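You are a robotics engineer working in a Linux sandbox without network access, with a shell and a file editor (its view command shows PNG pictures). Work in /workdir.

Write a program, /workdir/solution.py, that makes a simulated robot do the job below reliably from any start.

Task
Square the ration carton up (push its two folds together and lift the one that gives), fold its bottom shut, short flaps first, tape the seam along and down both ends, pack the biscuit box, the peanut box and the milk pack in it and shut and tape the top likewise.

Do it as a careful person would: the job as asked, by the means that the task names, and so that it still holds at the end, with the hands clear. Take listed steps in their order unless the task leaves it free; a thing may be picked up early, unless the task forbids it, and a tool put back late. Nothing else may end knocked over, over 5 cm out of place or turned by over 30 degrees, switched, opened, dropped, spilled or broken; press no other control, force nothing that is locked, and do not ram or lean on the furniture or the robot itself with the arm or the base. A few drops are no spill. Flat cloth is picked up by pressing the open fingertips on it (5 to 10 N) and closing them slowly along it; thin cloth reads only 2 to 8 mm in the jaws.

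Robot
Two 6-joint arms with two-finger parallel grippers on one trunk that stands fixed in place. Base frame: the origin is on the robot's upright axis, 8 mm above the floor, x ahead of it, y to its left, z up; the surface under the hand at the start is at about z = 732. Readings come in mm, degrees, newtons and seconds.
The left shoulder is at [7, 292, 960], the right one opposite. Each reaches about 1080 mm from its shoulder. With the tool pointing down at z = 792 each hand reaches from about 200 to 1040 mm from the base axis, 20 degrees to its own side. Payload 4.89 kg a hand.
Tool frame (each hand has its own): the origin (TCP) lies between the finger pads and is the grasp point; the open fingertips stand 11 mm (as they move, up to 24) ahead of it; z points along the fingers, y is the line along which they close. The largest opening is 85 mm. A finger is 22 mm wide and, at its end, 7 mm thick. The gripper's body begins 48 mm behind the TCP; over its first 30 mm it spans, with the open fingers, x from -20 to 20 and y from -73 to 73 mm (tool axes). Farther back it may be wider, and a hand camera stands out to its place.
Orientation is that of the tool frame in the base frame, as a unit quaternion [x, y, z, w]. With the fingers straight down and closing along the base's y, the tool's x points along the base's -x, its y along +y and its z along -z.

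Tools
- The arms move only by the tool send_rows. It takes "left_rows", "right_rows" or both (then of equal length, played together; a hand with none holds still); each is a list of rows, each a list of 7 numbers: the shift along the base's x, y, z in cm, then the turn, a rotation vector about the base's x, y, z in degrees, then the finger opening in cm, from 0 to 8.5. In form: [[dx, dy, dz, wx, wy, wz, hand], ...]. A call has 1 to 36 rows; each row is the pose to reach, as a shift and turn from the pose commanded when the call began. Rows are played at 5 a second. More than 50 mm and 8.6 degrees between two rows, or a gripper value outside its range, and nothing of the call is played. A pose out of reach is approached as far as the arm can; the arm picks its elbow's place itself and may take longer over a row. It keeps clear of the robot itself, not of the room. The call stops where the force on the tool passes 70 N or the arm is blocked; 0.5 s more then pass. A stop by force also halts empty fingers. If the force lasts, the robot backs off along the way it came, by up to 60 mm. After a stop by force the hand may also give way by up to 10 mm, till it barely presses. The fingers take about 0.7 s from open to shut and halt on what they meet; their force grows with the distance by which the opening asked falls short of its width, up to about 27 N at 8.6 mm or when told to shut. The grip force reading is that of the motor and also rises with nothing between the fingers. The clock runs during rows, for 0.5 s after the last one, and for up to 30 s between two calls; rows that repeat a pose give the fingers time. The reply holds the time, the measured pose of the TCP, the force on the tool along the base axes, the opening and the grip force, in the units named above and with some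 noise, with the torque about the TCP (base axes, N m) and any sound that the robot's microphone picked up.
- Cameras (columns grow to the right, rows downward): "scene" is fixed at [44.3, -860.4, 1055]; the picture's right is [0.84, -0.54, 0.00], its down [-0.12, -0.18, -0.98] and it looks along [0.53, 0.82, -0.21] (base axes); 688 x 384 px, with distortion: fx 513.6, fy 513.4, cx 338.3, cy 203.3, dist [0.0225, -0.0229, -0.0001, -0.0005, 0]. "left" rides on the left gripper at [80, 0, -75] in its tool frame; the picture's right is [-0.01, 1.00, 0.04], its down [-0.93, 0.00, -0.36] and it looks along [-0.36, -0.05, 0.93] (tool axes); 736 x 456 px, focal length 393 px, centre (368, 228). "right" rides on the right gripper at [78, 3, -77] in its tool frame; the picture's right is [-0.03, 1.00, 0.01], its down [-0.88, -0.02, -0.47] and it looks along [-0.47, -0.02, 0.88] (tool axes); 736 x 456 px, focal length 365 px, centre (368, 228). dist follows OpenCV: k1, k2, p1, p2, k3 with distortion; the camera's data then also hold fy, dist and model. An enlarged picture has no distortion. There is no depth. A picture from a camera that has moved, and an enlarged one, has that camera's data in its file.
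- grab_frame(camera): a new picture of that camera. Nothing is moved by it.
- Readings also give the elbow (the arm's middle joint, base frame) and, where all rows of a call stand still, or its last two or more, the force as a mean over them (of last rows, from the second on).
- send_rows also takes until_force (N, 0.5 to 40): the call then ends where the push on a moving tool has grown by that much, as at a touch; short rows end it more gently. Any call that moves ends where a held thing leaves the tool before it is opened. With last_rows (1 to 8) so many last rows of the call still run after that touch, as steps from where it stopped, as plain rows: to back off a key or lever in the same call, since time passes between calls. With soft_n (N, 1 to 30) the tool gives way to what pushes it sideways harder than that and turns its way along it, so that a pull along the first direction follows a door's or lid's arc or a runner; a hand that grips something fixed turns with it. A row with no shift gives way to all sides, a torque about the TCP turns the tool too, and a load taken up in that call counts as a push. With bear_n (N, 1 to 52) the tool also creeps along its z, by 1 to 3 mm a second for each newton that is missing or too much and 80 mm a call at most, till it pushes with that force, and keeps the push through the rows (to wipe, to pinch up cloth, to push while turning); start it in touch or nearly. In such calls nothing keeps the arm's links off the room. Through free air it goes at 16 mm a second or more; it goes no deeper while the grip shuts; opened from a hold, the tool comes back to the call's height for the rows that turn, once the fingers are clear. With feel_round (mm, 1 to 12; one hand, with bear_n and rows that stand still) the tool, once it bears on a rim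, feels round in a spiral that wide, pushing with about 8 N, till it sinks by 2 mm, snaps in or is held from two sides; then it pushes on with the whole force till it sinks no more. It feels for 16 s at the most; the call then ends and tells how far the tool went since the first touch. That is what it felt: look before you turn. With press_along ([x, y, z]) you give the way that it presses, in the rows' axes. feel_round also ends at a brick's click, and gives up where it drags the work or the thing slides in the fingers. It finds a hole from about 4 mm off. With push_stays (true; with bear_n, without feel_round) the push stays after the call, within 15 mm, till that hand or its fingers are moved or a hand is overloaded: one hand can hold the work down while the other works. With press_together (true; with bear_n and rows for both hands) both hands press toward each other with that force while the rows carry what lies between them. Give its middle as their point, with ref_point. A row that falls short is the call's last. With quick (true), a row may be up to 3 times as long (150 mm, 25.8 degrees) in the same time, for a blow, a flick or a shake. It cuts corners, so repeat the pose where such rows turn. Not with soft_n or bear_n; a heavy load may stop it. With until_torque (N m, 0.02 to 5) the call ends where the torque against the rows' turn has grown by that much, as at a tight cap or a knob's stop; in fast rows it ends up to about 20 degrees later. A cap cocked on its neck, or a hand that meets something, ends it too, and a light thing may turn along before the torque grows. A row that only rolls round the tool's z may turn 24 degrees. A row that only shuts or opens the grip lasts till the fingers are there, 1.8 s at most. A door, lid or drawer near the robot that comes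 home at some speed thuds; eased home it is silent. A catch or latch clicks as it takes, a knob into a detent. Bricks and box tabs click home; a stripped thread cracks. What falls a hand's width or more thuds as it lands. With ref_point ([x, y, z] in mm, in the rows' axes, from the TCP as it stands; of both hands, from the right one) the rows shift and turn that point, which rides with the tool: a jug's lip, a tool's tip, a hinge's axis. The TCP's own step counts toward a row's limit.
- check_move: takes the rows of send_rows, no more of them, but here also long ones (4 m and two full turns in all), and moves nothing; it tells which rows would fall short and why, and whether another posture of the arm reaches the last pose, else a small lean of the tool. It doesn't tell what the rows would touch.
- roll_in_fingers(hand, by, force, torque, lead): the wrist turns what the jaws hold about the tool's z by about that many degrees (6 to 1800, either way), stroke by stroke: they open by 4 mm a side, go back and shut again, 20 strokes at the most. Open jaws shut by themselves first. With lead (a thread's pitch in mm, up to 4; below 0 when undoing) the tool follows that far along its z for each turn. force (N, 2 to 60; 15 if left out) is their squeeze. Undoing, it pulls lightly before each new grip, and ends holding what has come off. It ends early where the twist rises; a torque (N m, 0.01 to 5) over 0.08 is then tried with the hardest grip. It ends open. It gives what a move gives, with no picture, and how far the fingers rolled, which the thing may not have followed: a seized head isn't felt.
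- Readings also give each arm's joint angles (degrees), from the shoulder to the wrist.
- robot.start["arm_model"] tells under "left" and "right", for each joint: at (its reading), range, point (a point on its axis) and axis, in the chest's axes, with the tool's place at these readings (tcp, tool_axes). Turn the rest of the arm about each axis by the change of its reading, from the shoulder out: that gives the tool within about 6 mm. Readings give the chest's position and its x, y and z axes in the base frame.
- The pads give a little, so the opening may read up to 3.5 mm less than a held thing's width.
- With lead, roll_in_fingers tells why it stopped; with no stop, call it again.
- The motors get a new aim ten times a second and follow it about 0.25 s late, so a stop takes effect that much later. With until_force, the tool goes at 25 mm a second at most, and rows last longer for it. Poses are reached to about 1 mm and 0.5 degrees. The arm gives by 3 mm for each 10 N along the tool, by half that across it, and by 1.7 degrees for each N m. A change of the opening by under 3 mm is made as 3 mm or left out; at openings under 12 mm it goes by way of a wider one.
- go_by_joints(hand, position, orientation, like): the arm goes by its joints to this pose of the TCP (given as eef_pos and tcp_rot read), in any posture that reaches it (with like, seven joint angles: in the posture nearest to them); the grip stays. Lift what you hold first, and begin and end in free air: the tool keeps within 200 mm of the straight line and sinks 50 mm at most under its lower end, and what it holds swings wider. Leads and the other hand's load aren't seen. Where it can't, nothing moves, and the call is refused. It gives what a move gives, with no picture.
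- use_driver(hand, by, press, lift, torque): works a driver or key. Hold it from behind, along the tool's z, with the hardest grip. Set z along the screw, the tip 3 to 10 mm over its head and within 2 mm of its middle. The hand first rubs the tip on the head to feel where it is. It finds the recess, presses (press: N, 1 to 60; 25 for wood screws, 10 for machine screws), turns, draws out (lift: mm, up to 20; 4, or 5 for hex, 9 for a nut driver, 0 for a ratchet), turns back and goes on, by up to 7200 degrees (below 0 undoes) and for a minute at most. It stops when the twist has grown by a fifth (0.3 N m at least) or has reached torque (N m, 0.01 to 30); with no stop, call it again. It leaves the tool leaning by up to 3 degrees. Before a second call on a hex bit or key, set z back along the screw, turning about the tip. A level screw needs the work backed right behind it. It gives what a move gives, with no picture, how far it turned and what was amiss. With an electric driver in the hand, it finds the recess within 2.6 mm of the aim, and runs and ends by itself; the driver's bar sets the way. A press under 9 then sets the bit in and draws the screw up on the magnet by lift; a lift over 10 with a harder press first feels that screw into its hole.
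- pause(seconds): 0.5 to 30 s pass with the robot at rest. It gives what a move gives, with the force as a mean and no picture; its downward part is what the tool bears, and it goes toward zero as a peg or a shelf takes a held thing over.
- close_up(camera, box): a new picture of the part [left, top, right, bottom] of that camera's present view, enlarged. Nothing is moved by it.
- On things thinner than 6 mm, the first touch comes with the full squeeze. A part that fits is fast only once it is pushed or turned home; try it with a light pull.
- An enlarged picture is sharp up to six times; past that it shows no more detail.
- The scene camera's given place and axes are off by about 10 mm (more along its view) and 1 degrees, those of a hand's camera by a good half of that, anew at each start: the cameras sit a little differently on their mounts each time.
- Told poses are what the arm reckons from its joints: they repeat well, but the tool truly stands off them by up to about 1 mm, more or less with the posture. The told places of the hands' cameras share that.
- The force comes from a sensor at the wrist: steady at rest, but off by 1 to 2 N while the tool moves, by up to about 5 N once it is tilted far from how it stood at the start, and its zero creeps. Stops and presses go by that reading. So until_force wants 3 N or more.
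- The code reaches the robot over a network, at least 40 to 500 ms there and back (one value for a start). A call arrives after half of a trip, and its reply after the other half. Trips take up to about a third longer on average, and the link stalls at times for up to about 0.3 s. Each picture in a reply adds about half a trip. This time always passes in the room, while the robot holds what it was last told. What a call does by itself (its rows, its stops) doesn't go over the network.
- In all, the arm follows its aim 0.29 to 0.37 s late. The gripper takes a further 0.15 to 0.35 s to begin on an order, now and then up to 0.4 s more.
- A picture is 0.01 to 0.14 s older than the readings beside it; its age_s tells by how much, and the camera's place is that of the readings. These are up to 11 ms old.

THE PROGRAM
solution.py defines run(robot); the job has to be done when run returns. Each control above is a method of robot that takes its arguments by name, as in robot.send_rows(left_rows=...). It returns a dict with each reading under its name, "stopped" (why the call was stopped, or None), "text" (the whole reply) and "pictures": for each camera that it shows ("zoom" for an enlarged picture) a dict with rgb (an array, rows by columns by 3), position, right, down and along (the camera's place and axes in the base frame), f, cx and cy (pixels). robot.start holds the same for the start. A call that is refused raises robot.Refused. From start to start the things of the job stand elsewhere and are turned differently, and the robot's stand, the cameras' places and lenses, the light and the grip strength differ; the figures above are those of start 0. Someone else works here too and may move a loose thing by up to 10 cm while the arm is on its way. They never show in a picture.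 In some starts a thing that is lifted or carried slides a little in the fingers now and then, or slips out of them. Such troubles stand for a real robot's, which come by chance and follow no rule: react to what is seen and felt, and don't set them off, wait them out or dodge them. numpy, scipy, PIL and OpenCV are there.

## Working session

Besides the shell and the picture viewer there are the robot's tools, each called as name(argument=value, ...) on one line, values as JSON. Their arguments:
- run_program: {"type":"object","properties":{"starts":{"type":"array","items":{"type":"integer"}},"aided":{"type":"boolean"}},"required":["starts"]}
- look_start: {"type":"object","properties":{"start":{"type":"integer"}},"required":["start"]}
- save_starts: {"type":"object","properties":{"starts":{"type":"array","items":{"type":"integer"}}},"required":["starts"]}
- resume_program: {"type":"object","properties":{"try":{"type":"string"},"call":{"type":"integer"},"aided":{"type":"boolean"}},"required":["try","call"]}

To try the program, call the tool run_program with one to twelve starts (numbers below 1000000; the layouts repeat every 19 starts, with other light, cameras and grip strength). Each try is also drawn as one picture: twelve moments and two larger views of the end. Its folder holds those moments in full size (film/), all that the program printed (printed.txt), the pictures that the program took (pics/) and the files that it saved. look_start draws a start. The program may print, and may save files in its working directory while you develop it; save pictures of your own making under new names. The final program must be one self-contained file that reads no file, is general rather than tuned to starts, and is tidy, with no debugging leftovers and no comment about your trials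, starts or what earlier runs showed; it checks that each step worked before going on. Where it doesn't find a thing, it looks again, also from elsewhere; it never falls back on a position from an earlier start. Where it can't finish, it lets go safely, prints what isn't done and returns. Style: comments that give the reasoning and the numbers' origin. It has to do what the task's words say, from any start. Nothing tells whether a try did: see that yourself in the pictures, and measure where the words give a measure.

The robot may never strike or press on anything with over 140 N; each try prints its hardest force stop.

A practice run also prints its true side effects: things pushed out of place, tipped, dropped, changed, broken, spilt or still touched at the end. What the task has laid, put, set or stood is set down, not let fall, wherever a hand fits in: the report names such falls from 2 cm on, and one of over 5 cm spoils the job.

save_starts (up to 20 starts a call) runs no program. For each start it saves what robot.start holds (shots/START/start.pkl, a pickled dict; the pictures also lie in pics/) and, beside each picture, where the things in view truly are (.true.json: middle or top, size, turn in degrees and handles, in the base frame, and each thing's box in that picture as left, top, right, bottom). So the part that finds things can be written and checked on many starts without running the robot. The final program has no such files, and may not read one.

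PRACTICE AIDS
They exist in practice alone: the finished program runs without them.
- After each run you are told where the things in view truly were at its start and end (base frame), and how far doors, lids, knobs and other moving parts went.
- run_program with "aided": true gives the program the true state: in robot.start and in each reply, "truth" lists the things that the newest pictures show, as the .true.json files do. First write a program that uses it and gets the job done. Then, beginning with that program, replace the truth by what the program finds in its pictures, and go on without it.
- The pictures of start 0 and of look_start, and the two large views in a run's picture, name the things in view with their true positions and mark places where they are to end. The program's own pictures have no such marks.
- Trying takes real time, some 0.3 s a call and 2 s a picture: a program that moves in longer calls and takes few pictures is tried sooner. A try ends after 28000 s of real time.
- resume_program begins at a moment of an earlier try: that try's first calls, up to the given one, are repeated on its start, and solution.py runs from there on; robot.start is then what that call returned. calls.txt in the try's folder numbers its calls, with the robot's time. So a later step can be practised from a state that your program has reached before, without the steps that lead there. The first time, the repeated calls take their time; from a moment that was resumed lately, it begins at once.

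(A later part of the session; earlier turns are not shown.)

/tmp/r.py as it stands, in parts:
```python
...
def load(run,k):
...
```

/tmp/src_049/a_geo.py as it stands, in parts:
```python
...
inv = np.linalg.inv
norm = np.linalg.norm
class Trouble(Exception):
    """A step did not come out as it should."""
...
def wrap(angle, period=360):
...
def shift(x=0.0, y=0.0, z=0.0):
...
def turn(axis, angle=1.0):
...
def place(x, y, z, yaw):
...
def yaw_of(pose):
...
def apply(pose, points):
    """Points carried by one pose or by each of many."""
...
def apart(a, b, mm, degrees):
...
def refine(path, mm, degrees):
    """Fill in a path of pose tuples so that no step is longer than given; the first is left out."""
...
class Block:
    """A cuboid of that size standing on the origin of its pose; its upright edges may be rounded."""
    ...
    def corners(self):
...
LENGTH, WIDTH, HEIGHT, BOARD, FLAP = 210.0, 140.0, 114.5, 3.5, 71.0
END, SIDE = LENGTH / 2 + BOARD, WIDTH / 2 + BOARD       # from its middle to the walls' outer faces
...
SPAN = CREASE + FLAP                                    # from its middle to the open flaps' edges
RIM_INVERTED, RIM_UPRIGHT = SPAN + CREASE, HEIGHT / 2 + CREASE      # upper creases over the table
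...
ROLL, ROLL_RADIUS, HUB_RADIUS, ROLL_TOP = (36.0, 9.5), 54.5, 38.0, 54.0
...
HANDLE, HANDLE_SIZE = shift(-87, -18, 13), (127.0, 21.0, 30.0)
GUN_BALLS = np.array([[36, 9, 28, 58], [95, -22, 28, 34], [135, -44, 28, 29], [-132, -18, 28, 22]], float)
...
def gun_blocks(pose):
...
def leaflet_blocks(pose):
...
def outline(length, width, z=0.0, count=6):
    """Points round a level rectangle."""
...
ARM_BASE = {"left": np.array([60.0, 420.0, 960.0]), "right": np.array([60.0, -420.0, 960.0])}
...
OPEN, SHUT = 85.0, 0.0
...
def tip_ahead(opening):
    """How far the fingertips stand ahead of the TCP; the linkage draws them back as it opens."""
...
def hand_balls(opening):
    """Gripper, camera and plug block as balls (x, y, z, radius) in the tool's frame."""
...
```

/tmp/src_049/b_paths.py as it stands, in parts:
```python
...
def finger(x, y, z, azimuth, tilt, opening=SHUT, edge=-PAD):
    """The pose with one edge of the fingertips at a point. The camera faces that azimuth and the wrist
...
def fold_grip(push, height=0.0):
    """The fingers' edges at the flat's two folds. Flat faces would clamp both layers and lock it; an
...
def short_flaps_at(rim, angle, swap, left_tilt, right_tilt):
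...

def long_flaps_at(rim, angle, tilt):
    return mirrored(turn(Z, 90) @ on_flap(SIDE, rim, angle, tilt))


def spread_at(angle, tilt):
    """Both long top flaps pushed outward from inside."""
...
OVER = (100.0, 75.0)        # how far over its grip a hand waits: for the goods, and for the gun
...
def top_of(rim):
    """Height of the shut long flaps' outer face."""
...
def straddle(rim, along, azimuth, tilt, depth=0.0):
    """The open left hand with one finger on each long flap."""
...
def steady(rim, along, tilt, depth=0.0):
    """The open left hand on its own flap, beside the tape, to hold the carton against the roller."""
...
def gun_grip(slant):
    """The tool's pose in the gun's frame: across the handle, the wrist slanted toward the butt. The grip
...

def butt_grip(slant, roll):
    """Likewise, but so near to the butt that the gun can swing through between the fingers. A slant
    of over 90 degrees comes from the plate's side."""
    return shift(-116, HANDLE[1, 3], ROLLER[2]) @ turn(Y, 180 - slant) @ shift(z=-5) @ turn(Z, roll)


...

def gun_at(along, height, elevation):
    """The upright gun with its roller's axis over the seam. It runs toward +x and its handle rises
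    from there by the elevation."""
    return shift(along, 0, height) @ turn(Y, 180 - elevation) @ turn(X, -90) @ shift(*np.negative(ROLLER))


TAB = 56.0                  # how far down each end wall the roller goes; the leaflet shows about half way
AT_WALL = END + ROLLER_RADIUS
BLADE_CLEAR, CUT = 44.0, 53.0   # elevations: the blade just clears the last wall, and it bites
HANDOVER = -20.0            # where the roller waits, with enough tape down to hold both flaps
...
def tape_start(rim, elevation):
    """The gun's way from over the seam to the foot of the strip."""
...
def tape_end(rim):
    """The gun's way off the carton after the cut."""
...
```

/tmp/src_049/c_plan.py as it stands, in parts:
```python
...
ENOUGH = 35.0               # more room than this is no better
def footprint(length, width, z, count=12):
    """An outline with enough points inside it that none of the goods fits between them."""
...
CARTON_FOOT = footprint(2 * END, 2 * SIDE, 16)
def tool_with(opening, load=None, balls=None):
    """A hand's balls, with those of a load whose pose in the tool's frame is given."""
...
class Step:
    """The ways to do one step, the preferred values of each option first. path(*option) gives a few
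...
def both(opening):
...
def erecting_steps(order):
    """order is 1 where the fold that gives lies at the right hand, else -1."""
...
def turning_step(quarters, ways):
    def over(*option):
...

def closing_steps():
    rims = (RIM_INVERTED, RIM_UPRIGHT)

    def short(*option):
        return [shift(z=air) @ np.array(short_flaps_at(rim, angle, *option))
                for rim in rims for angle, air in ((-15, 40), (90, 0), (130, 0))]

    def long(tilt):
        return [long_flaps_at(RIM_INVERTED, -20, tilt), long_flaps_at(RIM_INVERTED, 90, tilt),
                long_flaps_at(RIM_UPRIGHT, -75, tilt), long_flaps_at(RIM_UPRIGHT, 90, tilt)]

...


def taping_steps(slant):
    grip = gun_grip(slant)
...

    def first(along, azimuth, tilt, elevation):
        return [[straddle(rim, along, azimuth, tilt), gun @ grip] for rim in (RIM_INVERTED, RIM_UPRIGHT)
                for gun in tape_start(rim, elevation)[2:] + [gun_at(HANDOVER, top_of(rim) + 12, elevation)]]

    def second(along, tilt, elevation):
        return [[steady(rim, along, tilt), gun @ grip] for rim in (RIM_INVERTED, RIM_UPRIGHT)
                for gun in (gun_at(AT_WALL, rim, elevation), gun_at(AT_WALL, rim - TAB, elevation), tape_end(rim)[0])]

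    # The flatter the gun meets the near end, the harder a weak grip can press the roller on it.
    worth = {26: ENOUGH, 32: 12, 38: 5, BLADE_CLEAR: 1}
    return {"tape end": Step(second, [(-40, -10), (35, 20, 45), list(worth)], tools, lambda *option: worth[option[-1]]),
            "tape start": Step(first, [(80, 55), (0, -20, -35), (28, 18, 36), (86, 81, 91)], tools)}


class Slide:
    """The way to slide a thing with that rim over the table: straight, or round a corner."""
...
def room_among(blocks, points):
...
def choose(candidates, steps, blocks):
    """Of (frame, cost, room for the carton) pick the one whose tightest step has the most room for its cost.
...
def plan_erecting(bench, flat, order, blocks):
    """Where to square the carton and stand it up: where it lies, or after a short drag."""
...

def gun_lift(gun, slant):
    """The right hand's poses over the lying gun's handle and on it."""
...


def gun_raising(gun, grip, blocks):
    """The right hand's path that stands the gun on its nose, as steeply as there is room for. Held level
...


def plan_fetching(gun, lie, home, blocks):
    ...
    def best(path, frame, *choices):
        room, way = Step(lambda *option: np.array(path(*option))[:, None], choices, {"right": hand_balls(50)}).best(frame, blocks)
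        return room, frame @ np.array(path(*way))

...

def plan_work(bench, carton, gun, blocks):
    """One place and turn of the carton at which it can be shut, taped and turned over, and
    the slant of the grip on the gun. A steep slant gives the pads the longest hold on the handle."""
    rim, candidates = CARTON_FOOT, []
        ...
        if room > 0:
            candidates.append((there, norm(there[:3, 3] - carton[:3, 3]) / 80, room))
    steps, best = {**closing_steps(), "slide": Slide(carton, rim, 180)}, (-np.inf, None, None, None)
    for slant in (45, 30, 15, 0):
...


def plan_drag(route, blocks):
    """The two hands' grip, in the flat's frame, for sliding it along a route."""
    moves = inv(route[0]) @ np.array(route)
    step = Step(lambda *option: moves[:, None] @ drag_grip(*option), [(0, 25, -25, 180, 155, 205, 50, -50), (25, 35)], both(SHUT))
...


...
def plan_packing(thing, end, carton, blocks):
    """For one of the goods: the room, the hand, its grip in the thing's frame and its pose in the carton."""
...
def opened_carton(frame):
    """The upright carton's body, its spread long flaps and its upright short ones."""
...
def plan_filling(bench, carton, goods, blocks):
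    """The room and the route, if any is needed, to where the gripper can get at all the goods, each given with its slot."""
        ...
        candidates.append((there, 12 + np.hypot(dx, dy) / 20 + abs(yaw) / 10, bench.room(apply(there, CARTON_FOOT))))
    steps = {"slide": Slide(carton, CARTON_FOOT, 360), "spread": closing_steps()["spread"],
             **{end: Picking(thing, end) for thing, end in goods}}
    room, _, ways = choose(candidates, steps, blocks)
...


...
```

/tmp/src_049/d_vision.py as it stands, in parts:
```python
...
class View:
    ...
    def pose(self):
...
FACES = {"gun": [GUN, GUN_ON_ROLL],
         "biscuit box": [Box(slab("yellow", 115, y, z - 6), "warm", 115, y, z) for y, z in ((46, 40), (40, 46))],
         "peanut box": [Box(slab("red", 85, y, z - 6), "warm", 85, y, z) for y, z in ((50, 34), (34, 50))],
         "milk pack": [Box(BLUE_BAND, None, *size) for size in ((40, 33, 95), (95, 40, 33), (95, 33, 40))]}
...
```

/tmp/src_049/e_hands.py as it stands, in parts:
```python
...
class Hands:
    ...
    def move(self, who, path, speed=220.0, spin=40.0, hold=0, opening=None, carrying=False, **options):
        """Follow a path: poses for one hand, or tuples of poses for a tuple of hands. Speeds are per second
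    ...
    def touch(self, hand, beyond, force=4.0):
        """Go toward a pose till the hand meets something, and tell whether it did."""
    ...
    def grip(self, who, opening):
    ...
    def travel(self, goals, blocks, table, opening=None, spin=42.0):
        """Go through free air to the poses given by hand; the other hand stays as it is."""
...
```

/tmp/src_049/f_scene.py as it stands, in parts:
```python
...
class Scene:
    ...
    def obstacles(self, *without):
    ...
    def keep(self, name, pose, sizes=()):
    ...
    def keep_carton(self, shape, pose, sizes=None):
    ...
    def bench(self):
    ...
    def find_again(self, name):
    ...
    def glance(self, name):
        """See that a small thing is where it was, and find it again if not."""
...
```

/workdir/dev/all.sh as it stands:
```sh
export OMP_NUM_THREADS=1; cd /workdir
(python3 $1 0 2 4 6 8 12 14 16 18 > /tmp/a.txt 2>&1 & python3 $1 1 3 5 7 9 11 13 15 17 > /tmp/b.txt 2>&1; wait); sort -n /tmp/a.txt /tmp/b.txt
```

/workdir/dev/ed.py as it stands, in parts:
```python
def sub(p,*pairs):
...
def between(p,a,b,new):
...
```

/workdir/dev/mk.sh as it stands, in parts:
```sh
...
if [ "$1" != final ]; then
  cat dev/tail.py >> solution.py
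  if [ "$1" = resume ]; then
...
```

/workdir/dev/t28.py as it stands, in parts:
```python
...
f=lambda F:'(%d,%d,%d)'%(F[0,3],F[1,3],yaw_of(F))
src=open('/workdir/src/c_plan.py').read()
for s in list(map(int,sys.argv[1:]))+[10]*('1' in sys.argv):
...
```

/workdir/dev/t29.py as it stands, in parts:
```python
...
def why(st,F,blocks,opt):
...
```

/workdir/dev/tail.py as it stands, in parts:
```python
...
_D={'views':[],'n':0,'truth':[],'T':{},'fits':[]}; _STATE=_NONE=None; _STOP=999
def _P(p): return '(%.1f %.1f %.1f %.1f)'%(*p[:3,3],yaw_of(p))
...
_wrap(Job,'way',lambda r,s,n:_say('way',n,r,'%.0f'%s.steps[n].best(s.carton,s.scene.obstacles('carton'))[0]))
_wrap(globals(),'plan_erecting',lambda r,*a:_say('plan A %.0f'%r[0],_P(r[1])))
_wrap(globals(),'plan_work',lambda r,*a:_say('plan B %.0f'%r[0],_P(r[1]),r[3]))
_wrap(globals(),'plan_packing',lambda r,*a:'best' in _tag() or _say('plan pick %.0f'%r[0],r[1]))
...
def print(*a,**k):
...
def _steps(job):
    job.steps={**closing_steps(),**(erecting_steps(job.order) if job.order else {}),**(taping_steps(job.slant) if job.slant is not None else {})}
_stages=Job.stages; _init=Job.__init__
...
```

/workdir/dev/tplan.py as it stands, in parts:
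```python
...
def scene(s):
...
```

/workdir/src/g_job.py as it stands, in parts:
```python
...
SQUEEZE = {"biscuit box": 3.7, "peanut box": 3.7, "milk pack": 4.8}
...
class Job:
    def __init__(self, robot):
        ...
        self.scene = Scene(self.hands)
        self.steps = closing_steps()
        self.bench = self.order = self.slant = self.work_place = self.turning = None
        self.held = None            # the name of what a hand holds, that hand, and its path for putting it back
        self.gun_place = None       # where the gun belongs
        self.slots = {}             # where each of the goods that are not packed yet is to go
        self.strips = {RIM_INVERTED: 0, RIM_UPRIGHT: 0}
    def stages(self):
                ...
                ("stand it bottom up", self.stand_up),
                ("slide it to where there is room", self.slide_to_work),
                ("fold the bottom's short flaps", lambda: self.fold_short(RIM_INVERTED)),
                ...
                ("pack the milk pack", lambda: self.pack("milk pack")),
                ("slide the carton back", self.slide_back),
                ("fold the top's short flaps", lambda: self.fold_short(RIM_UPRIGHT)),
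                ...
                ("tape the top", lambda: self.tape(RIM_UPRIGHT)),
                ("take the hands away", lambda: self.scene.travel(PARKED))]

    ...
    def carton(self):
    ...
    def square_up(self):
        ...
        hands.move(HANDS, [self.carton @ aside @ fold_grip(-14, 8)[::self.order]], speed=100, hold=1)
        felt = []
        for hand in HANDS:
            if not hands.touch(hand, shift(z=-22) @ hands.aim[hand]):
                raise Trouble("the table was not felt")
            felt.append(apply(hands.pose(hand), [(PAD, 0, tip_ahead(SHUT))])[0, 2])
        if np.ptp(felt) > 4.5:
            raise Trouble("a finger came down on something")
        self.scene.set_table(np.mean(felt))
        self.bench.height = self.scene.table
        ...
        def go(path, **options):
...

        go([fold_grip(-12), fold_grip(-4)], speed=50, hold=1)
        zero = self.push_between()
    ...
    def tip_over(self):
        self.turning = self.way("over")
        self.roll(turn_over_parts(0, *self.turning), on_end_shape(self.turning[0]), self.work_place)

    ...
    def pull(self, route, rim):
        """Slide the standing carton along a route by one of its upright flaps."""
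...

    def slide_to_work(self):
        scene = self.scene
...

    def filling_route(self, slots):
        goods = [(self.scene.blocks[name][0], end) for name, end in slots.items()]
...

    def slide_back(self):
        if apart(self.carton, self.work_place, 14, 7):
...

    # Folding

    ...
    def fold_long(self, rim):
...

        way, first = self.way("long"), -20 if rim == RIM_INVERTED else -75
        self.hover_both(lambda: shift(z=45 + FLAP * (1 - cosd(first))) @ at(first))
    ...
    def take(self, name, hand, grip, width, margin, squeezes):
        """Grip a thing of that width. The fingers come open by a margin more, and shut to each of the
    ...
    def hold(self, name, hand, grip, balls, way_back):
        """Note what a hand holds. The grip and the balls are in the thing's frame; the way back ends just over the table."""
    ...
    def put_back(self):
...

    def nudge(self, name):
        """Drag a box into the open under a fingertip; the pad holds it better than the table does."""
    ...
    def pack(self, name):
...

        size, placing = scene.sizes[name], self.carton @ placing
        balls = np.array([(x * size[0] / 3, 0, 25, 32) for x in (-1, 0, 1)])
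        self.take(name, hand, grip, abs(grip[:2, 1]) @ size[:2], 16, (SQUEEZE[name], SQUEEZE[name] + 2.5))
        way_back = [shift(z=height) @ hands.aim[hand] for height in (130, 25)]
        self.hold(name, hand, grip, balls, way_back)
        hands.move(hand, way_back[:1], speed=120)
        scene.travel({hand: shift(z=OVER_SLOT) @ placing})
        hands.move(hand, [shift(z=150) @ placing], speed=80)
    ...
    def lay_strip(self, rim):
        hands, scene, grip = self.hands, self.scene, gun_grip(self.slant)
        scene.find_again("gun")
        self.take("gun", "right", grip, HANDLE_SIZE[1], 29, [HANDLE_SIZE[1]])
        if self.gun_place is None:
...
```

```bash
cd /workdir && cp -r src /tmp/src_056 && python3 - <<'E'
import sys; sys.path.insert(0,'dev')
from ed import *
print(open('dev/ed.py').read())
def rep(p,a,b):
    s=open(p).read(); assert s.count(a)==1,(p,a,s.count(a)); open(p,'w').write(s.replace(a,b))
def span(p,a,b,new):
    s=open(p).read(); i=s.index(a); j=s.index(b,i); open(p,'w').write(s[:i]+new+s[j:])
B,C,G='src/b_paths.py','src/c_plan.py','src/g_job.py'
rep(B,'''def butt_grip(slant, roll):''','''GUN_GRIP = gun_grip(45)      # for taping: a steep slant gives the pads the longest hold on the handle


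def butt_grip(slant, roll):''')
rep(B,'''def gun_at(along, height, elevation):''','''def swung(gun, angle):
    """The lying gun turned about its roll, where most of its weight rests."""
    return gun @ shift(*ROLL) @ turn(Z, angle) @ inv(shift(*ROLL))


def rake_grip(size, azimuth):
    """The tool on the very top of a standing pack, which then lengthens the fingers."""
    return shift(z=size[2]) @ turn(Z, azimuth) @ turn(X, 180)


def raking(gun, angle, size, azimuth, tilt, roll):
    """Hook the foot of that pack over the gun's butt, 24 mm past the handle and 10 under its top, and swing the gun."""
    hook = HANDLE @ shift(-45, np.sign(angle) * (HANDLE_SIZE[1] / 2 + 24), HANDLE_SIZE[2] - 10)
    path = [finger(*(swung(gun, part) @ hook)[:3, 3], azimuth, tilt, edge=size[1] / 2)
            @ shift(z=tip_ahead(SHUT) - size[2]) @ turn(Z, roll) for part in np.linspace(0, angle, 5)]
    return np.array([shift(z=60) @ path[0], *path, shift(z=60) @ path[-1]])


def gun_at(along, height, elevation):''')
span(C,'def taping_steps(slant):','    def first(','''def taping_steps():
    tools = {"left": hand_balls(OPEN), "right": tool_with(HANDLE_SIZE[1], inv(GUN_GRIP), GUN_BALLS)}

''')
rep(C,'azimuth, tilt), gun @ grip]','azimuth, tilt), gun @ GUN_GRIP]')
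rep(C,'along, tilt), gun @ grip]','along, tilt), gun @ GUN_GRIP]')
span(C,'def gun_lift(','def gun_raising(','''def by_right_hand(path, choices, frame, blocks):
    """The room and the way for a step that the right hand does alone."""
    return Step(lambda *option: np.array(path(*option))[:, None], choices, {"right": hand_balls(50)}).best(frame, blocks)


def gun_reach(gun):
    """The arm's room for picking the gun up from there."""
    return by_right_hand(lambda: [shift(z=OVER[1]) @ GUN_GRIP, GUN_GRIP], [], gun, [])[0]


class Towing(Slide):
    """Sliding the lying gun by its handle; the way is the route and the grip."""
    GRIPS = [gun_grip(0), gun_grip(30), shift(-15) @ butt_grip(50, 0)]

    def __init__(self, gun):
        super().__init__(gun, np.vstack([block.corners() for block in gun_blocks(shift())]), 360)

    def best(self, frame, blocks):
        room, route = super().best(frame, blocks)
        moves = inv(frame) @ np.array([shift(z=OVER[1]) @ self.start, *route, frame, shift(z=OVER[1]) @ frame])
        spare, (grip,) = by_right_hand(lambda grip: moves @ grip, [self.GRIPS], frame, blocks)
        return min(room, spare), (route, grip)


def toward_arm(pose):
    line = (ARM_BASE["right"] - pose[:3, 3]) * (1, 1, 0)
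    return line / norm(line)


def plan_readying(gun, blocks):
    """The room and the way for towing the gun to the nearest place that it can well be picked up from."""
    candidates = []
    for far, angle in itertools.product(range(0, 281, 40), range(-90, 91, 15)):
        there = shift(*far * toward_arm(gun)) @ swung(gun, angle)
        if gun_reach(there) > 25:
            candidates.append((there, far / 20 + abs(angle) / 10, ENOUGH))
    room, _, ways = choose(candidates, {"slide": Towing(gun)}, blocks)
    return room, ways and ways["slide"]


def plan_returning(gun, home, blocks):
    """The way for towing it home, or as near to there as the arm reaches."""
    candidates = [(shift(*far * toward_arm(home)) @ home @ turn(Z, angle), np.hypot(far / 10, angle / 6), 8)
                  for far, angle in itertools.product(range(0, 41, 10), range(-24, 25, 6))]
    return choose(candidates, {"slide": Towing(gun)}, blocks)[2]["slide"]


def plan_raking(gun, pack, blocks):
    """The grip on the pack, and the path that swings the gun till its butt points within 15 degrees of the arm."""
    azimuth = np.degrees(np.arctan2(*toward_arm(gun)[1::-1]))
    askew = wrap(azimuth + 180 - yaw_of(gun))

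    def path(aside, *option):
        return raking(gun, askew - 15 * np.sign(askew), pack.size, azimuth + aside, *option)

    _, side = by_right_hand(lambda side: [shift(z=height) @ rake_grip(pack.size, side) for height in (0, 130)], [(0, 180)], pack.pose, blocks)
    _, way = by_right_hand(lambda *option: inv(gun) @ path(*option), [(0, 10, -10), (60, 68), (90, -90)], gun, blocks)
    return rake_grip(pack.size, *side), path(*way), swung(gun, askew - 15 * np.sign(askew))


''')
rep(C,'''        room, way = Step(lambda *option: np.array(path(*option))[:, None], choices, {"right": hand_balls(50)}).best(frame, blocks)
''','''        room, way = by_right_hand(path, choices, frame, blocks)
''')
rep(C,'''def plan_work(bench, carton, gun, blocks):
    """One place and turn of the carton at which it can be shut, taped and turned over, and
    the slant of the grip on the gun. A steep slant gives the pads the longest hold on the handle."""''','''def plan_work(bench, carton, blocks):
    """One place and turn of the carton at which it can be shut, taped and turned over."""''')
span(C,'    steps, best = {**closing_steps()','\n\ndef plan_drag','''    return choose(candidates, {**taping_steps(), **closing_steps(), "slide": Slide(carton, rim, 180)}, blocks)
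''')
E
cat > dev/tB.py <<'E'
__name__='x'
exec(open('/workdir/dev/tplan.py').read())
f=lambda F:'(%d,%d,%d)'%(F[0,3],F[1,3],yaw_of(F))
for s in map(int,sys.argv[1:]):
    t=time.time(); bench,flat,gun,leaf,goods=scene(s); rest=leaflet_blocks(leaf)+list(goods.values()); home=gun
    wa,A,ways=plan_erecting(bench,flat,1,gun_blocks(gun)+rest); t1=time.time(); note='reach %.0f'%gun_reach(gun)
    if gun_reach(gun)<0:
        bl=rest+[Block(A,(2*END,2*SIDE,2*SPAN))]
        r,way=plan_readying(gun,bl); note+=' tow %.0f'%r
        if r<-5:
            m=goods['milk pack']; g,p,gun=plan_raking(gun,m,[b for b in bl if b is not m]); r,way=plan_readying(gun,bl)
            note+=' rake %.0f %.0f %s tow %.0f'%(by_right_hand(lambda:[g],[],m.pose,[b for b in bl if b is not m])[0],by_right_hand(lambda:inv(gun)@p,[],gun,bl)[0],f(gun),r)
        gun=way[0][-1]; note+=' %s->%s'%(f(home),f(gun))
    blocks=gun_blocks(gun)+rest
    w,B,ways=plan_work(bench,A,blocks); t2=time.time()
    if gun is not home:
        bl=rest+[Block(B,(2*END,2*SIDE,HEIGHT))]; route,g=plan_returning(gun,home,bl); note+=' back %s %.0f'%(f(route[-1]),Towing(gun).best(route[-1],bl)[0])
    st={**closing_steps(),**taping_steps(),'slide':Slide(A,CARTON_FOOT,180)}
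    R=[(plan_filling(bench,B,list(zip(goods.values(),e)),blocks),e) for e in ((1,-1,0),(-1,1,0))]
    (wc,route),ends=max(R,key=lambda r:r[0][0]-12*bool(r[0][1])); C=route[-1] if route else B
    pickle.dump((A,B,45,wa,w,C,wc),open('/workdir/dev/B%d.pkl'%s,'wb'))
    print(s,note,'A %.0f B %.0f'%(wa,w),f(B),st['tape end'].best(B,blocks)[1][-1],{k:round(r) for k,v in st.items() if (r:=v.best(B,blocks)[0])<10},'C',f(C) if route else 'stay',[round(plan_packing(g,e,C,[b for b in blocks if b is not g]+opened_carton(C))[0]) for g,e in zip(goods.values(),ends)],flush=True)
E
sed -i 's/0 2 4 6 8 12/0 2 4 6 8 10 12/' dev/all.sh; bash dev/all.sh dev/tB.py
```

```text
def sub(p,*pairs):
    p='/workdir/'+p; s=open(p).read()
    for a,b in zip(pairs[::2],pairs[1::2]):
        assert s.count(a)==1,(p,a,s.count(a)); s=s.replace(a,b)
    open(p,'w').write(s)
def between(p,a,b,new):
    p='/workdir/'+p; s=open(p).read(); assert s.count(a)==1,(a,s.count(a)); i=s.index(a); j=s.index(b,i+len(a)) if b else len(s)
    open(p,'w').write(s[:i]+new+s[j:])

0 reach 35 A 30 B 7 (528,-144,160) 26 {'over': 7, 'tape end': 9} C stay [35, 32, 34]
1 reach 35 A 17 B 13 (720,-144,170) 26 {} C (720,-264,170) [33, 35, 35]
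2 reach 35 A 19 B 20 (648,-144,-149) 26 {} C stay [35, 33, 32]
3 reach -12 tow 35 (544,-523,-11)->(547,-504,-41) back (544,-523,-11) 35 A 21 B 8 (504,-72,160) 32 {} C (544,-112,160) [35, 33, 34]
4 reach 35 A 17 B 18 (624,-168,-149) 26 {} C (664,-208,-149) [31, 35, 35]
5 reach 35 A 30 B 3 (720,-120,170) 26 {'over': 3, 'short': 3} C (720,-160,170) [6, 4, 35]
6 reach 35 A 18 B 9 (720,-168,160) 26 {'over': 9} C (720,-208,160) [-1, 15, 8]
7 reach 35 A 35 B 7 (624,-192,-149) 26 {'short': 7} C stay [33, 27, 19]
8 reach 35 A 32 B -6 (504,-312,-149) 44.0 {'over': -1, 'short': -6, 'tape end': 1} C stay [35, 33, 35]
9 reach 35 A 33 B 5 (696,-168,170) 38 {'over': 9, 'long': 9, 'tape end': 5} C stay [6, 33, 34]
10 reach -239 tow -213 rake 11 18 (1169,-308,19) tow 35 (1196,-324,69)->(1164,-299,4) back (1156,-327,45) 15 A 5 B -7 (744,-72,160) 26 {'over': -7, 'short': 8} C (784,-112,-170) [8, 35, 11]
11 reach 35 A 20 B 24 (504,-96,160) 26 {} C (504,-136,160) [35, 34, 29]
12 reach -98 tow 35 (417,-499,14)->(430,-512,44) back (417,-499,14) 35 A 23 B 6 (504,-120,160) 26 {'over': 6} C (504,-160,160) [35, 35, 31]
13 reach 35 A 27 B 30 (552,0,170) 26 {} C stay [35, 32, 34]
14 reach 21 A 35 B 13 (504,-96,160) 26 {} C (504,-136,160) [30, 31, 35]
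15 reach 35 A 35 B 20 (648,-144,-149) 26 {} C stay [35, 32, 35]
16 reach 35 A 35 B 21 (504,-96,160) 26 {} C stay [35, 34, 13]
17 reach -28 tow 35 (516,-553,-26)->(524,-535,-56) back (516,-553,-26) 35 A 34 B 6 (528,-144,160) 26 {'over': 6, 'tape end': 10, 'tape start': 10} C (528,-184,160) [35, 35, 26]
18 reach 32 A 35 B 23 (648,-120,160) 26 {} C stay [34, 35, 7]
```

```bash
cd /workdir && grep -h "# raising" runs/050_*/log.txt runs/048_*/log.txt | awk '{print $4}' | sort -n | uniq -c | tr '\n' ';'; python3 - <<'E'
import sys; sys.path.insert(0,'dev')
from ed import *
C,G='src/c_plan.py','src/g_job.py'
between(C,'def closing_steps():','    # The flatter the gun','''SPREADING = Step(lambda tilt: [spread_at(-25, tilt), spread_at(90, tilt)], [(12, 20, 28)], both(SHUT))


def closing_steps(rim):
    """Folding and taping whichever side of the carton is up."""
    tools = {"left": hand_balls(OPEN), "right": tool_with(HANDLE_SIZE[1], inv(GUN_GRIP), GUN_BALLS)}

    def short(*option):
        return [shift(z=air) @ np.array(short_flaps_at(rim, angle, *option)) for angle, air in ((-15, 40), (90, 0), (130, 0))]

    def long(tilt):
        return [long_flaps_at(rim, angle, tilt) for angle in (OUTSIDE[rim], 90)]

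    def first(along, azimuth, tilt, elevation):
        return [[straddle(rim, along, azimuth, tilt), gun @ GUN_GRIP]
                for gun in tape_start(rim, elevation)[2:] + [gun_at(HANDOVER, top_of(rim) + 12, elevation)]]

    def second(along, tilt, elevation):
        return [[steady(rim, along, tilt), gun @ GUN_GRIP]
                for gun in (gun_at(AT_WALL, rim, elevation), gun_at(AT_WALL, rim - TAB, elevation), tape_end(rim)[0])]

''')
sub(C,'''(86, 81, 91)], tools)}''','''(86, 81, 91)], tools),
            "short": Step(short, [(0, 1), (15, 28, 2, -10), (15, 28, 2, -10)], both(SHUT)),
            "long": Step(long, [(24, 34)], both(SHUT))}''',
 'closing_steps()["spread"],\n             **{end','SPREADING, **{end',
 'if gun_reach(there) > 25:','if gun_reach(there) > 25 and len(gun_raising(there, GUN_GRIP, [])) > 6:')
between(C,'def plan_work(','\n\ndef plan_drag','''def plan_work(bench, carton, rim, blocks):
    """A place and turn of the carton at which it can be shut and taped and, if it is bottom up, turned over."""
    steps, swept, candidates = {**closing_steps(rim), "slide": Slide(carton, CARTON_FOOT, 180)}, CARTON_FOOT, []
    if rim == RIM_INVERTED:     # its flaps swing out as it turns over
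        steps["over"] = turning_step((0, 1), (1, -1))
        swept = np.vstack([footprint(2 * SPAN, 2 * SIDE, 16), outline(340, 2 * SIDE, 150)])
    for x, y, yaw in [(*carton[:2, 3], yaw_of(facing(carton))), *itertools.product(range(360, 841, 24), range(-360, 61, 24), range(160, 261, 10))]:
        there = place(x, y, bench.height, yaw)
        room = min(bench.room(apply(there, CARTON_FOOT)), room_among(blocks, apply(there, swept)))
        effort = norm((there - carton)[:2, 3]) / 80
        if rim == RIM_UPRIGHT and effort:       # once it is full it is best left alone
            effort += 8 + abs(wrap(yaw - yaw_of(carton), 180)) / 5
        if room > 0:
            candidates.append((there, effort, room))
    return choose(candidates, steps, blocks)
''')
sub(C,'def plan_work(','''def facing(carton):
    """The standing carton's two ends are alike; let x be the one that points toward the robot."""
    return carton @ turn(Z, 180 * (abs(wrap(yaw_of(carton) - 210)) > 90))


def plan_work(''')
sub('src/b_paths.py','def long_flaps_at(','''OUTSIDE = {RIM_INVERTED: -20, RIM_UPRIGHT: -75}     # angles that are well outside the open long flaps


def long_flaps_at(''')
E
cat > dev/tB.py <<'E'
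__name__='x'
exec(open('/workdir/dev/tplan.py').read())
f=lambda F:'(%d,%d,%d)'%(F[0,3],F[1,3],round(yaw_of(F))%360)
def show(rim,w,B,blocks):
    st=closing_steps(rim)
    if rim==RIM_INVERTED: st['over']=turning_step((0,1),(1,-1))
    return '%.0f %s %d %s'%(w,f(B),st['tape end'].best(B,blocks)[1][-1],{k:round(r) for k,v in st.items() if (r:=v.best(B,blocks)[0])<10} or '')
for s in map(int,sys.argv[1:]):
    t=time.time(); bench,flat,gun,leaf,goods=scene(s); rest=leaflet_blocks(leaf)+list(goods.values()); home=gun
    wa,A,ways=plan_erecting(bench,flat,1,gun_blocks(gun)+rest); note=''
    if gun_reach(gun)<0:
        bl=rest+[Block(A,(2*END,2*SIDE,2*SPAN))]
        r,way=plan_readying(gun,bl)
        if r<-5:
            m=goods['milk pack']; g,p,gun=plan_raking(gun,m,[b for b in bl if b is not m]); r,way=plan_readying(gun,bl)
        gun=way[0][-1]; note+='tow %.0f %s'%(r,f(gun))
    blocks=gun_blocks(gun)+rest; t1=time.time()
    w,B,ways=plan_work(bench,A,RIM_INVERTED,blocks); t2=time.time()
    R=[(plan_filling(bench,B,list(zip(goods.values(),e)),blocks),e) for e in ((1,-1,0),(-1,1,0))]
    (wc,route),ends=max(R,key=lambda r:r[0][0]-12*bool(r[0][1])); C=route[-1] if route else B
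    wd,D,ways=plan_work(bench,C,RIM_UPRIGHT,blocks[:4])
    if gun is not home:
        bl=rest[:1]+[Block(D,(2*END,2*SIDE,HEIGHT))]; rt,g=plan_returning(gun,home,bl); note+=' back %s %.0f'%(f(rt[-1]),Towing(gun).best(rt[-1],bl)[0])
    pickle.dump((A,B,45,wa,w,C,wc),open('/workdir/dev/B%d.pkl'%s,'wb'))
    print(s,'B',show(RIM_INVERTED,w,B,blocks),'C',f(C) if route else 'stay',[round(plan_packing(g,e,C,[b for b in blocks if b is not g]+opened_carton(C))[0]) for g,e in zip(goods.values(),ends)],'D',show(RIM_UPRIGHT,wd,D,blocks[:4]),'' if ways['slide'] else 'stay',note,'%.0fs'%(t2-t1),flush=True)
E
bash dev/all.sh dev/tB.py
```

```text
      6 16;     17 56;      5 64;     20 72;     54 80;0 B 8 (432,-96,170) 26 {'tape end': 8} C (472,-176,170) [29, 35, 35] D 22 (504,-24,170) 26    12s
1 B 14 (720,-144,170) 26  C (720,-264,170) [33, 35, 35] D 33 (720,-168,160) 26    6s
2 B 21 (648,-168,160) 26  C stay [35, 33, 35] D 35 (648,-168,210) 26    11s
3 B 13 (528,-72,170) 26  C (528,-112,170) [35, 33, 21] D 35 (480,-24,170) 26   tow 35 (547,-504,319) back (544,-523,349) 35 11s
4 B 28 (624,-168,160) 26  C (624,-248,160) [34, 35, 35] D 32 (624,-120,160) 26    10s
5 B 3 (720,-120,170) 26 {'short': 3, 'over': 3} C (720,-160,170) [6, 4, 35] D 34 (744,-168,160) 26    8s
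6 B 9 (720,-168,160) 26 {'over': 9} C (720,-208,160) [-1, 15, 8] D 25 (744,-192,160) 26    7s
7 B 7 (624,-192,210) 26 {'short': 7} C stay [33, 27, 19] D 35 (624,-192,230) 26    10s
8 B 1 (408,-264,180) 44 {'tape end': 1} C stay [35, 33, 35] D 22 (456,-120,160) 26    9s
9 B 5 (672,-168,170) 38 {'tape end': 5} C stay [14, 33, 35] D 27 (720,-96,170) 26    12s
10 B -7 (744,-72,160) 26 {'short': 8, 'over': -7} C (784,-112,190) [8, 35, 11] D 17 (744,0,160) 26   tow 35 (930,-332,20) back (1156,-327,45) 15 3s
11 B 25 (504,-96,160) 26  C (504,-136,160) [35, 34, 29] D 24 (504,-96,160) 26    6s
12 B 16 (504,-144,160) 26  C stay [35, 35, 20] D 18 (504,-144,230) 26   tow 35 (430,-512,44) back (417,-499,14) 35 7s
13 B 35 (552,-24,170) 26  C stay [35, 33, 35] D 35 (552,-24,230) 26    1s
14 B 13 (504,-96,160) 26  C (504,-136,160) [30, 31, 35] D 25 (480,-120,160) 26    10s
15 B 27 (648,-96,170) 26  C (648,-176,170) [35, 32, 35] D 35 (648,-192,220) 26    2s
16 B 24 (504,-72,170) 26  C (544,-112,170) [35, 34, 26] D 28 (504,-96,160) 26    8s
17 B 6 (408,-120,240) 32 {'tape end': 6, 'tape start': 6} C (408,-160,240) [35, 35, 35] D 35 (480,-48,240) 26   tow 35 (524,-535,303) back (516,-553,333) 35 10s
18 B 31 (648,-120,160) 26  C stay [34, 35, 7] D 35 (648,-120,210) 26    7s
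```

```bash
cd /workdir && python3 - <<'E'
import sys; sys.path.insert(0,'dev')
from ed import *
sub('src/c_plan.py','''            effort += 8 + abs(wrap(yaw - yaw_of(carton), 180)) / 5
''','''            room, effort = min(room, 20), effort + 7 + abs(wrap(yaw - yaw_of(carton), 180)) / 5
''')
E
cat > dev/t30.py <<'E'
exec(open('/workdir/dev/t29.py').read().split('for s in map')[0])
for s in map(int,sys.argv[1:]):
    bench,flat,gun,leaf,goods=scene(s); blocks=gun_blocks(gun)+leaflet_blocks(leaf)+list(goods.values())
    A,B,sl,*_=pickle.load(open('/workdir/dev/B%d.pkl'%s,'rb'))
    swept=np.vstack([footprint(2 * SPAN, 2 * SIDE, 16), outline(340, 2 * SIDE, 150)])
    for yaws in (range(140,176,5),range(180,216,5),range(220,261,5)):
        cand=[]
        for x, y, yaw in itertools.product(range(int(B[0,3])-96, int(B[0,3])+145, 12), range(-360, 61, 12), yaws):
            there = place(x, y, bench.height, yaw); room = min(bench.room(apply(there, CARTON_FOOT)),room_among(blocks,apply(there,swept)))
            if room>-5: cand.append((there,0,room))
        st={**closing_steps(RIM_INVERTED),'over':turning_step((0,1),(1,-1))}
        st['tape end'].limits=np.array([35 if o[-1]<33 else -500 for o in st['tape end'].options])
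        w,F,ways=choose(cand,st,blocks)
        print(s,'%.0f'%w,f(F),ways['tape end'][-1],{k:why(v,F,blocks,ways[k]) for k,v in st.items() if v.best(F,blocks)[0]<14},'%.0f %.0f'%(bench.room(apply(F, CARTON_FOOT)),room_among(blocks,apply(F,swept))),flush=True)
E
export OMP_NUM_THREADS=1; (python3 dev/t30.py 8 > /tmp/a.txt & python3 dev/t30.py 9 > /tmp/b.txt; wait); cat /tmp/a.txt /tmp/b.txt
```

```text
8 -2 (444,-120,165) 26 {'over': 'r:near=0@14 l:blk3=1@2'} 35 -2
8 0 (492,-324,-145) 32 {'tape end': 'r:self=10@1 arms=77@2', 'short': 'l:stretch=0@0 arms=15@2', 'over': 'r:roll=2@7 r:blk3=6@9'} 35 40
8 -11 (492,-336,-140) 32 {'short': 'l:stretch=-0@0 r:body=54@0', 'over': 'r:roll=-11@7 r:blk3=-7@9'} 35 41
9 14 (672,-156,165) 32 {'over': 'l:blk6=14@14 l:stretch=16@0'} 35 79
9 4 (660,-144,-149) 26 {'tape start': 'r:stretch=11@0 arms=24@0', 'short': 'l:stretch=10@0 arms=14@2'} 6 4
9 -23 (660,-192,-140) 26 {'tape start': 'r:stretch=-23@0 arms=-10@0', 'short': 'l:stretch=-12@0 arms=15@2', 'over': 'r:roll=-17@0 r:stretch=11@7'} 10 45
```

```bash
cd /workdir && python3 - <<'E'
import sys; sys.path.insert(0,'dev')
from ed import *
C,G='src/c_plan.py','src/g_job.py'
between(C,'def plan_work(','\n\ndef plan_drag','''def plan_work(bench, carton, rim, blocks):
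    """A place and turn of the carton at which it can be shut and taped and, if it is bottom up, turned over."""
    steps, swept = {**closing_steps(rim), "slide": Slide(carton, CARTON_FOOT, 180)}, CARTON_FOOT
    if rim == RIM_INVERTED:     # its flaps swing out as it turns over
        steps["over"] = turning_step((0, 1), (1, -1))
        swept = np.vstack([footprint(2 * SPAN, 2 * SIDE, 16), outline(340, 2 * SIDE, 150)])

    def candidates(mm, degrees):
        grid = itertools.product(range(360, 841, mm), range(-360, 61, mm), range(160, 261, degrees))
        for x, y, yaw in [(*carton[:2, 3], yaw_of(facing(carton))), *grid]:
            there = place(x, y, bench.height, yaw)
            room, effort = bench.room(apply(there, CARTON_FOOT)), norm((there - carton)[:2, 3]) / 80
            if room > 0:
                room = min(room, room_among(blocks, apply(there, swept)))
            if rim == RIM_UPRIGHT and effort:       # once it is full it is best left alone
                room, effort = min(room, 20), effort + 7 + abs(wrap(yaw - yaw_of(carton), 180)) / 5
            if room > 0:
                yield there, effort, room

    plan = choose(candidates(24, 10), steps, blocks)
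    return plan if plan[0] > 6 else choose(candidates(12, 5), steps, blocks)
''')
sub(C,'{26: ENOUGH, 32: 12, 38: 5, BLADE_CLEAR: 1}','{26: ENOUGH, 32: 12, 38: 0, BLADE_CLEAR: -4}')

sub(G,'''        self.steps = closing_steps()
        self.bench = self.order = self.slant = self.work_place = self.turning = None
''','''        self.steps = {"spread": SPREADING}
        self.bench = self.order = self.work_place = self.turning = None
''',
'''        self.gun_place = None       # where the gun belongs
''','''        self.gun_place = None       # where the gun lies between two uses
        self.gun_home = None        # where it belongs, if it had to be towed from there
''',
'''room", self.slide_to_work),''','''room", lambda: self.slide_to_work(RIM_INVERTED)),''',
'''("slide the carton back", self.slide_back),''','''("slide the full carton to where there is room", lambda: self.slide_to_work(RIM_UPRIGHT)),''',
'''                ("take the hands away"''','''                ("put the tape gun back", self.return_gun),
                ("take the hands away"''',
'''        felt = []
        for hand in HANDS:
            if not hands.touch(hand, shift(z=-22) @ hands.aim[hand]):
                raise Trouble("the table was not felt")
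            felt.append(apply(hands.pose(hand), [(PAD, 0, tip_ahead(SHUT))])[0, 2])
        if np.ptp(felt) > 4.5:
            raise Trouble("a finger came down on something")
''','''        if not any([hands.touch(hand, shift(z=-22) @ hands.aim[hand]) for hand in HANDS]):
            raise Trouble("the table was not felt")
        felt = [apply(hands.pose(hand), [(PAD, 0, tip_ahead(SHUT))])[0, 2] for hand in HANDS]
        if np.ptp(felt) > 4.5 and max(felt) > self.scene.table + 4:
            raise Trouble("a finger came down on something")
        if np.ptp(felt) > 3:        # the lower one is beyond the table's edge
            felt = [max(felt)] * 2
''',
'''        go([fold_grip(-12), fold_grip(-4)], speed=50, hold=1)''','''        go([fold_grip(-14), fold_grip(-4)], speed=50, hold=1)''',
'''        self.turning = self.way("over")
''','''        self.steps["over"] = turning_step((0, 1), (1, -1))
        self.turning = self.way("over")
''',
'''self.way("long"), -20 if rim == RIM_INVERTED else -75''','''self.way("long"), OUTSIDE[rim]''',
'''self.scene, gun_grip(self.slant)
        scene.find_again("gun")
''','''self.scene, GUN_GRIP
        scene.find_again("gun")
        self.ready_gun()
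''',
'''        size, placing = scene.sizes[name], self.carton @ placing
        balls = np.array([(x * size[0] / 3, 0, 25, 32) for x in (-1, 0, 1)])
        self.take(name, hand, grip, abs(grip[:2, 1]) @ size[:2], 16, (SQUEEZE[name], SQUEEZE[name] + 2.5))
        way_back = [shift(z=height) @ hands.aim[hand] for height in (130, 25)]
        self.hold(name, hand, grip, balls, way_back)
        hands.move(hand, way_back[:1], speed=120)
''','''        placing = self.carton @ placing
        self.pick_up(name, hand, grip)
''',
'''    def nudge(self, name):''','''    def tow(self, route, grip):
        """Slide the lying gun along a route by its handle."""
        hands, scene = self.hands, self.scene
        self.take("gun", "right", grip, HANDLE_SIZE[1], 29, [HANDLE_SIZE[1]])
        scene.keep("gun", route[-1], scene.sizes["gun"])
        hands.move("right", [shift(z=1) @ pose @ grip for pose, in refine([[pose] for pose in route], 20, 8)], speed=80, spin=25, hold=2)
        hands.grip("right", HANDLE_SIZE[1] + 29)
        hands.move("right", [shift(z=OVER[1]) @ route[-1] @ grip], speed=120)
        scene.find_again("gun")
        if apart(scene.pose["gun"], route[-1], 25, 15):
            raise Trouble("the gun did not follow the hand")

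    def rake(self):
        """Swing the butt of a gun that lies beyond the fingertips toward the arm, with the tall pack for a longer finger."""
        hands, scene, name = self.hands, self.scene, "milk pack"
        if name not in scene.blocks:
            raise Trouble("the tape gun is out of reach")
        scene.find_again(name)
        grip, path, gun = plan_raking(scene.pose["gun"], scene.blocks[name][0], scene.obstacles("gun", name))
        self.pick_up(name, "right", grip)
        scene.travel({"right": path[0]})
        hands.move("right", path, speed=25, hold=2, until_force=6)
        hands.move("right", [shift(z=60) @ hands.aim["right"]], speed=80)
        scene.keep("gun", gun, scene.sizes["gun"])
        self.put_back()
        scene.find_again("gun")

    def ready_gun(self):
        """Tow a gun that lies too near to the arm or too far from it to where it can be picked up."""
        def plan():
            return plan_readying(scene.pose["gun"], scene.obstacles("gun"))

        scene = self.scene
        if gun_reach(scene.pose["gun"]) > 0:
            return
        if self.gun_home is None:
            self.gun_home = scene.pose["gun"]
        room, way = plan()
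        if room < -8:
            self.rake()
            room, way = plan()
        if room < -8:
            raise Trouble("the tape gun is out of reach")
        self.gun_place = None
        self.tow(*way)

    def return_gun(self):
        if self.gun_home is not None:
            self.gun_place = None
            self.scene.find_again("gun")
            route, grip = plan_returning(self.scene.pose["gun"], self.gun_home, self.scene.obstacles("gun"))
            if route:
                self.tow(route, grip)

    def pick_up(self, name, hand, grip):
        """Take one of the goods and lift it clear of the others."""
        size = self.scene.sizes[name]
        self.take(name, hand, grip, abs(grip[:2, 1]) @ size[:2], 16, (SQUEEZE[name], SQUEEZE[name] + 2.5))
        way_back = [shift(z=height) @ self.hands.aim[hand] for height in (130, 25)]
        self.hold(name, hand, grip, np.array([(x * size[0] / 3, 0, 25, 32) for x in (-1, 0, 1)]), way_back)
        self.hands.move(hand, way_back[:1], speed=120)

    def nudge(self, name):''')
between(G,'    def slide_to_work(self):','    def filling_route','''    def slide_to_work(self, rim):
        scene = self.scene
        if rim == RIM_INVERTED:
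            for name in FACES:
                scene.glance(name)
            self.ready_gun()
        room, _, ways = plan_work(self.bench, self.carton, rim, scene.obstacles("carton"))
        if room < -25:
            raise Trouble("there is no room to work on the carton")
        self.pull(ways["slide"], rim)
        self.steps.update(closing_steps(rim))
        self.work_place, shape = facing(self.carton), scene.shapes["carton"]
        scene.keep_carton(shape, self.work_place, (scene.sizes["carton"][0], *shape.sizes[1:]))

''')
between(G,'    def slide_back(self):','    # Folding','')
sub('src/b_paths.py','''*path, shift(z=60) @ path[-1]])''','''*path])''')
sub('dev/tail.py','''job.steps={**closing_steps(),**(erecting_steps(job.order) if job.order else {}),**(taping_steps(job.slant) if job.slant is not None else {})}''','''job.steps={'spread':SPREADING,**closing_steps(RIM_INVERTED if _D['first']<9 else RIM_UPRIGHT),**(erecting_steps(job.order) if job.order else {})}''',
"_P(r[1]),r[3]))","_P(r[1])))")
E
sed -n '/^def carton_shape/,/^def /p' src/d_vision.py | head -24; dev/mk.sh; export OMP_NUM_THREADS=1; (python3 dev/tB.py 8 10 5 2 > /tmp/a.txt & python3 dev/tB.py 9 17 7 > /tmp/b.txt; wait); cat /tmp/a.txt /tmp/b.txt
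```

```text
def carton_shape(rim, short, long):
    """The standing carton, about square, its upper flaps at about those angles inward from upright."""
    def solids(corner, *angles):
        parts = [np.vstack([cuboid((LENGTH, 2 * SIDE, rim)), cuboid((2 * END, WIDTH, rim - SHORT_DROP))])]
        for azimuth, angle in zip((0, 180, 90, 270), angles):
            out, half, crease = (SIDE, LENGTH / 2, rim) if azimuth % 180 else (END, WIDTH / 2 - 3, rim - SHORT_DROP)
            parts.append(cuboid((BOARD, 2 * half, FLAP), turn(Z, azimuth) @ shift(out - BOARD / 2, 0, crease) @ turn(Y, -angle)))
        return [("card", corners + corners[:, 1:2] * cosd(corner) * X) for corners in parts]

    return Shape(slab("card", 2 * END, 2 * SIDE, 15) + slab("card", 2 * END, 2 * SIDE, rim), solids, 180,
                 (90, short, short, long, long), (2, 3, 3, 8, 8))


def on_end_shape(way):
8 B 0 (492,-324,215) 32 {'tape end': 10, 'short': 0, 'over': 2} C stay [35, 33, 35] D 20 (504,-336,220) 26    62s
10 B -1 (756,-72,165) 26 {'short': -1, 'over': -1} C (796,-112,195) [8, 35, 7] D 17 (744,0,160) 26   tow 35 (930,-332,20) back (1156,-327,45) 15 20s
5 B 11 (708,-132,175) 32  C (748,-172,175) [6, 4, 35] D 20 (720,-120,170) 26    46s
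2 B 21 (648,-168,160) 26  C stay [35, 33, 35] D 35 (648,-168,210) 26    11s
9 B 14 (672,-156,165) 26  C stay [34, 33, 29] D 12 (672,-156,165) 32  stay  83s
17 B 10 (432,-84,170) 32 {'over': 10} C (432,-164,170) [35, 35, 31] D 20 (504,-48,170) 26   tow 35 (524,-535,303) back (516,-553,333) 35 73s
7 B 7 (624,-192,210) 26 {'short': 7} C stay [33, 27, 19] D 35 (624,-192,230) 26    11s
```

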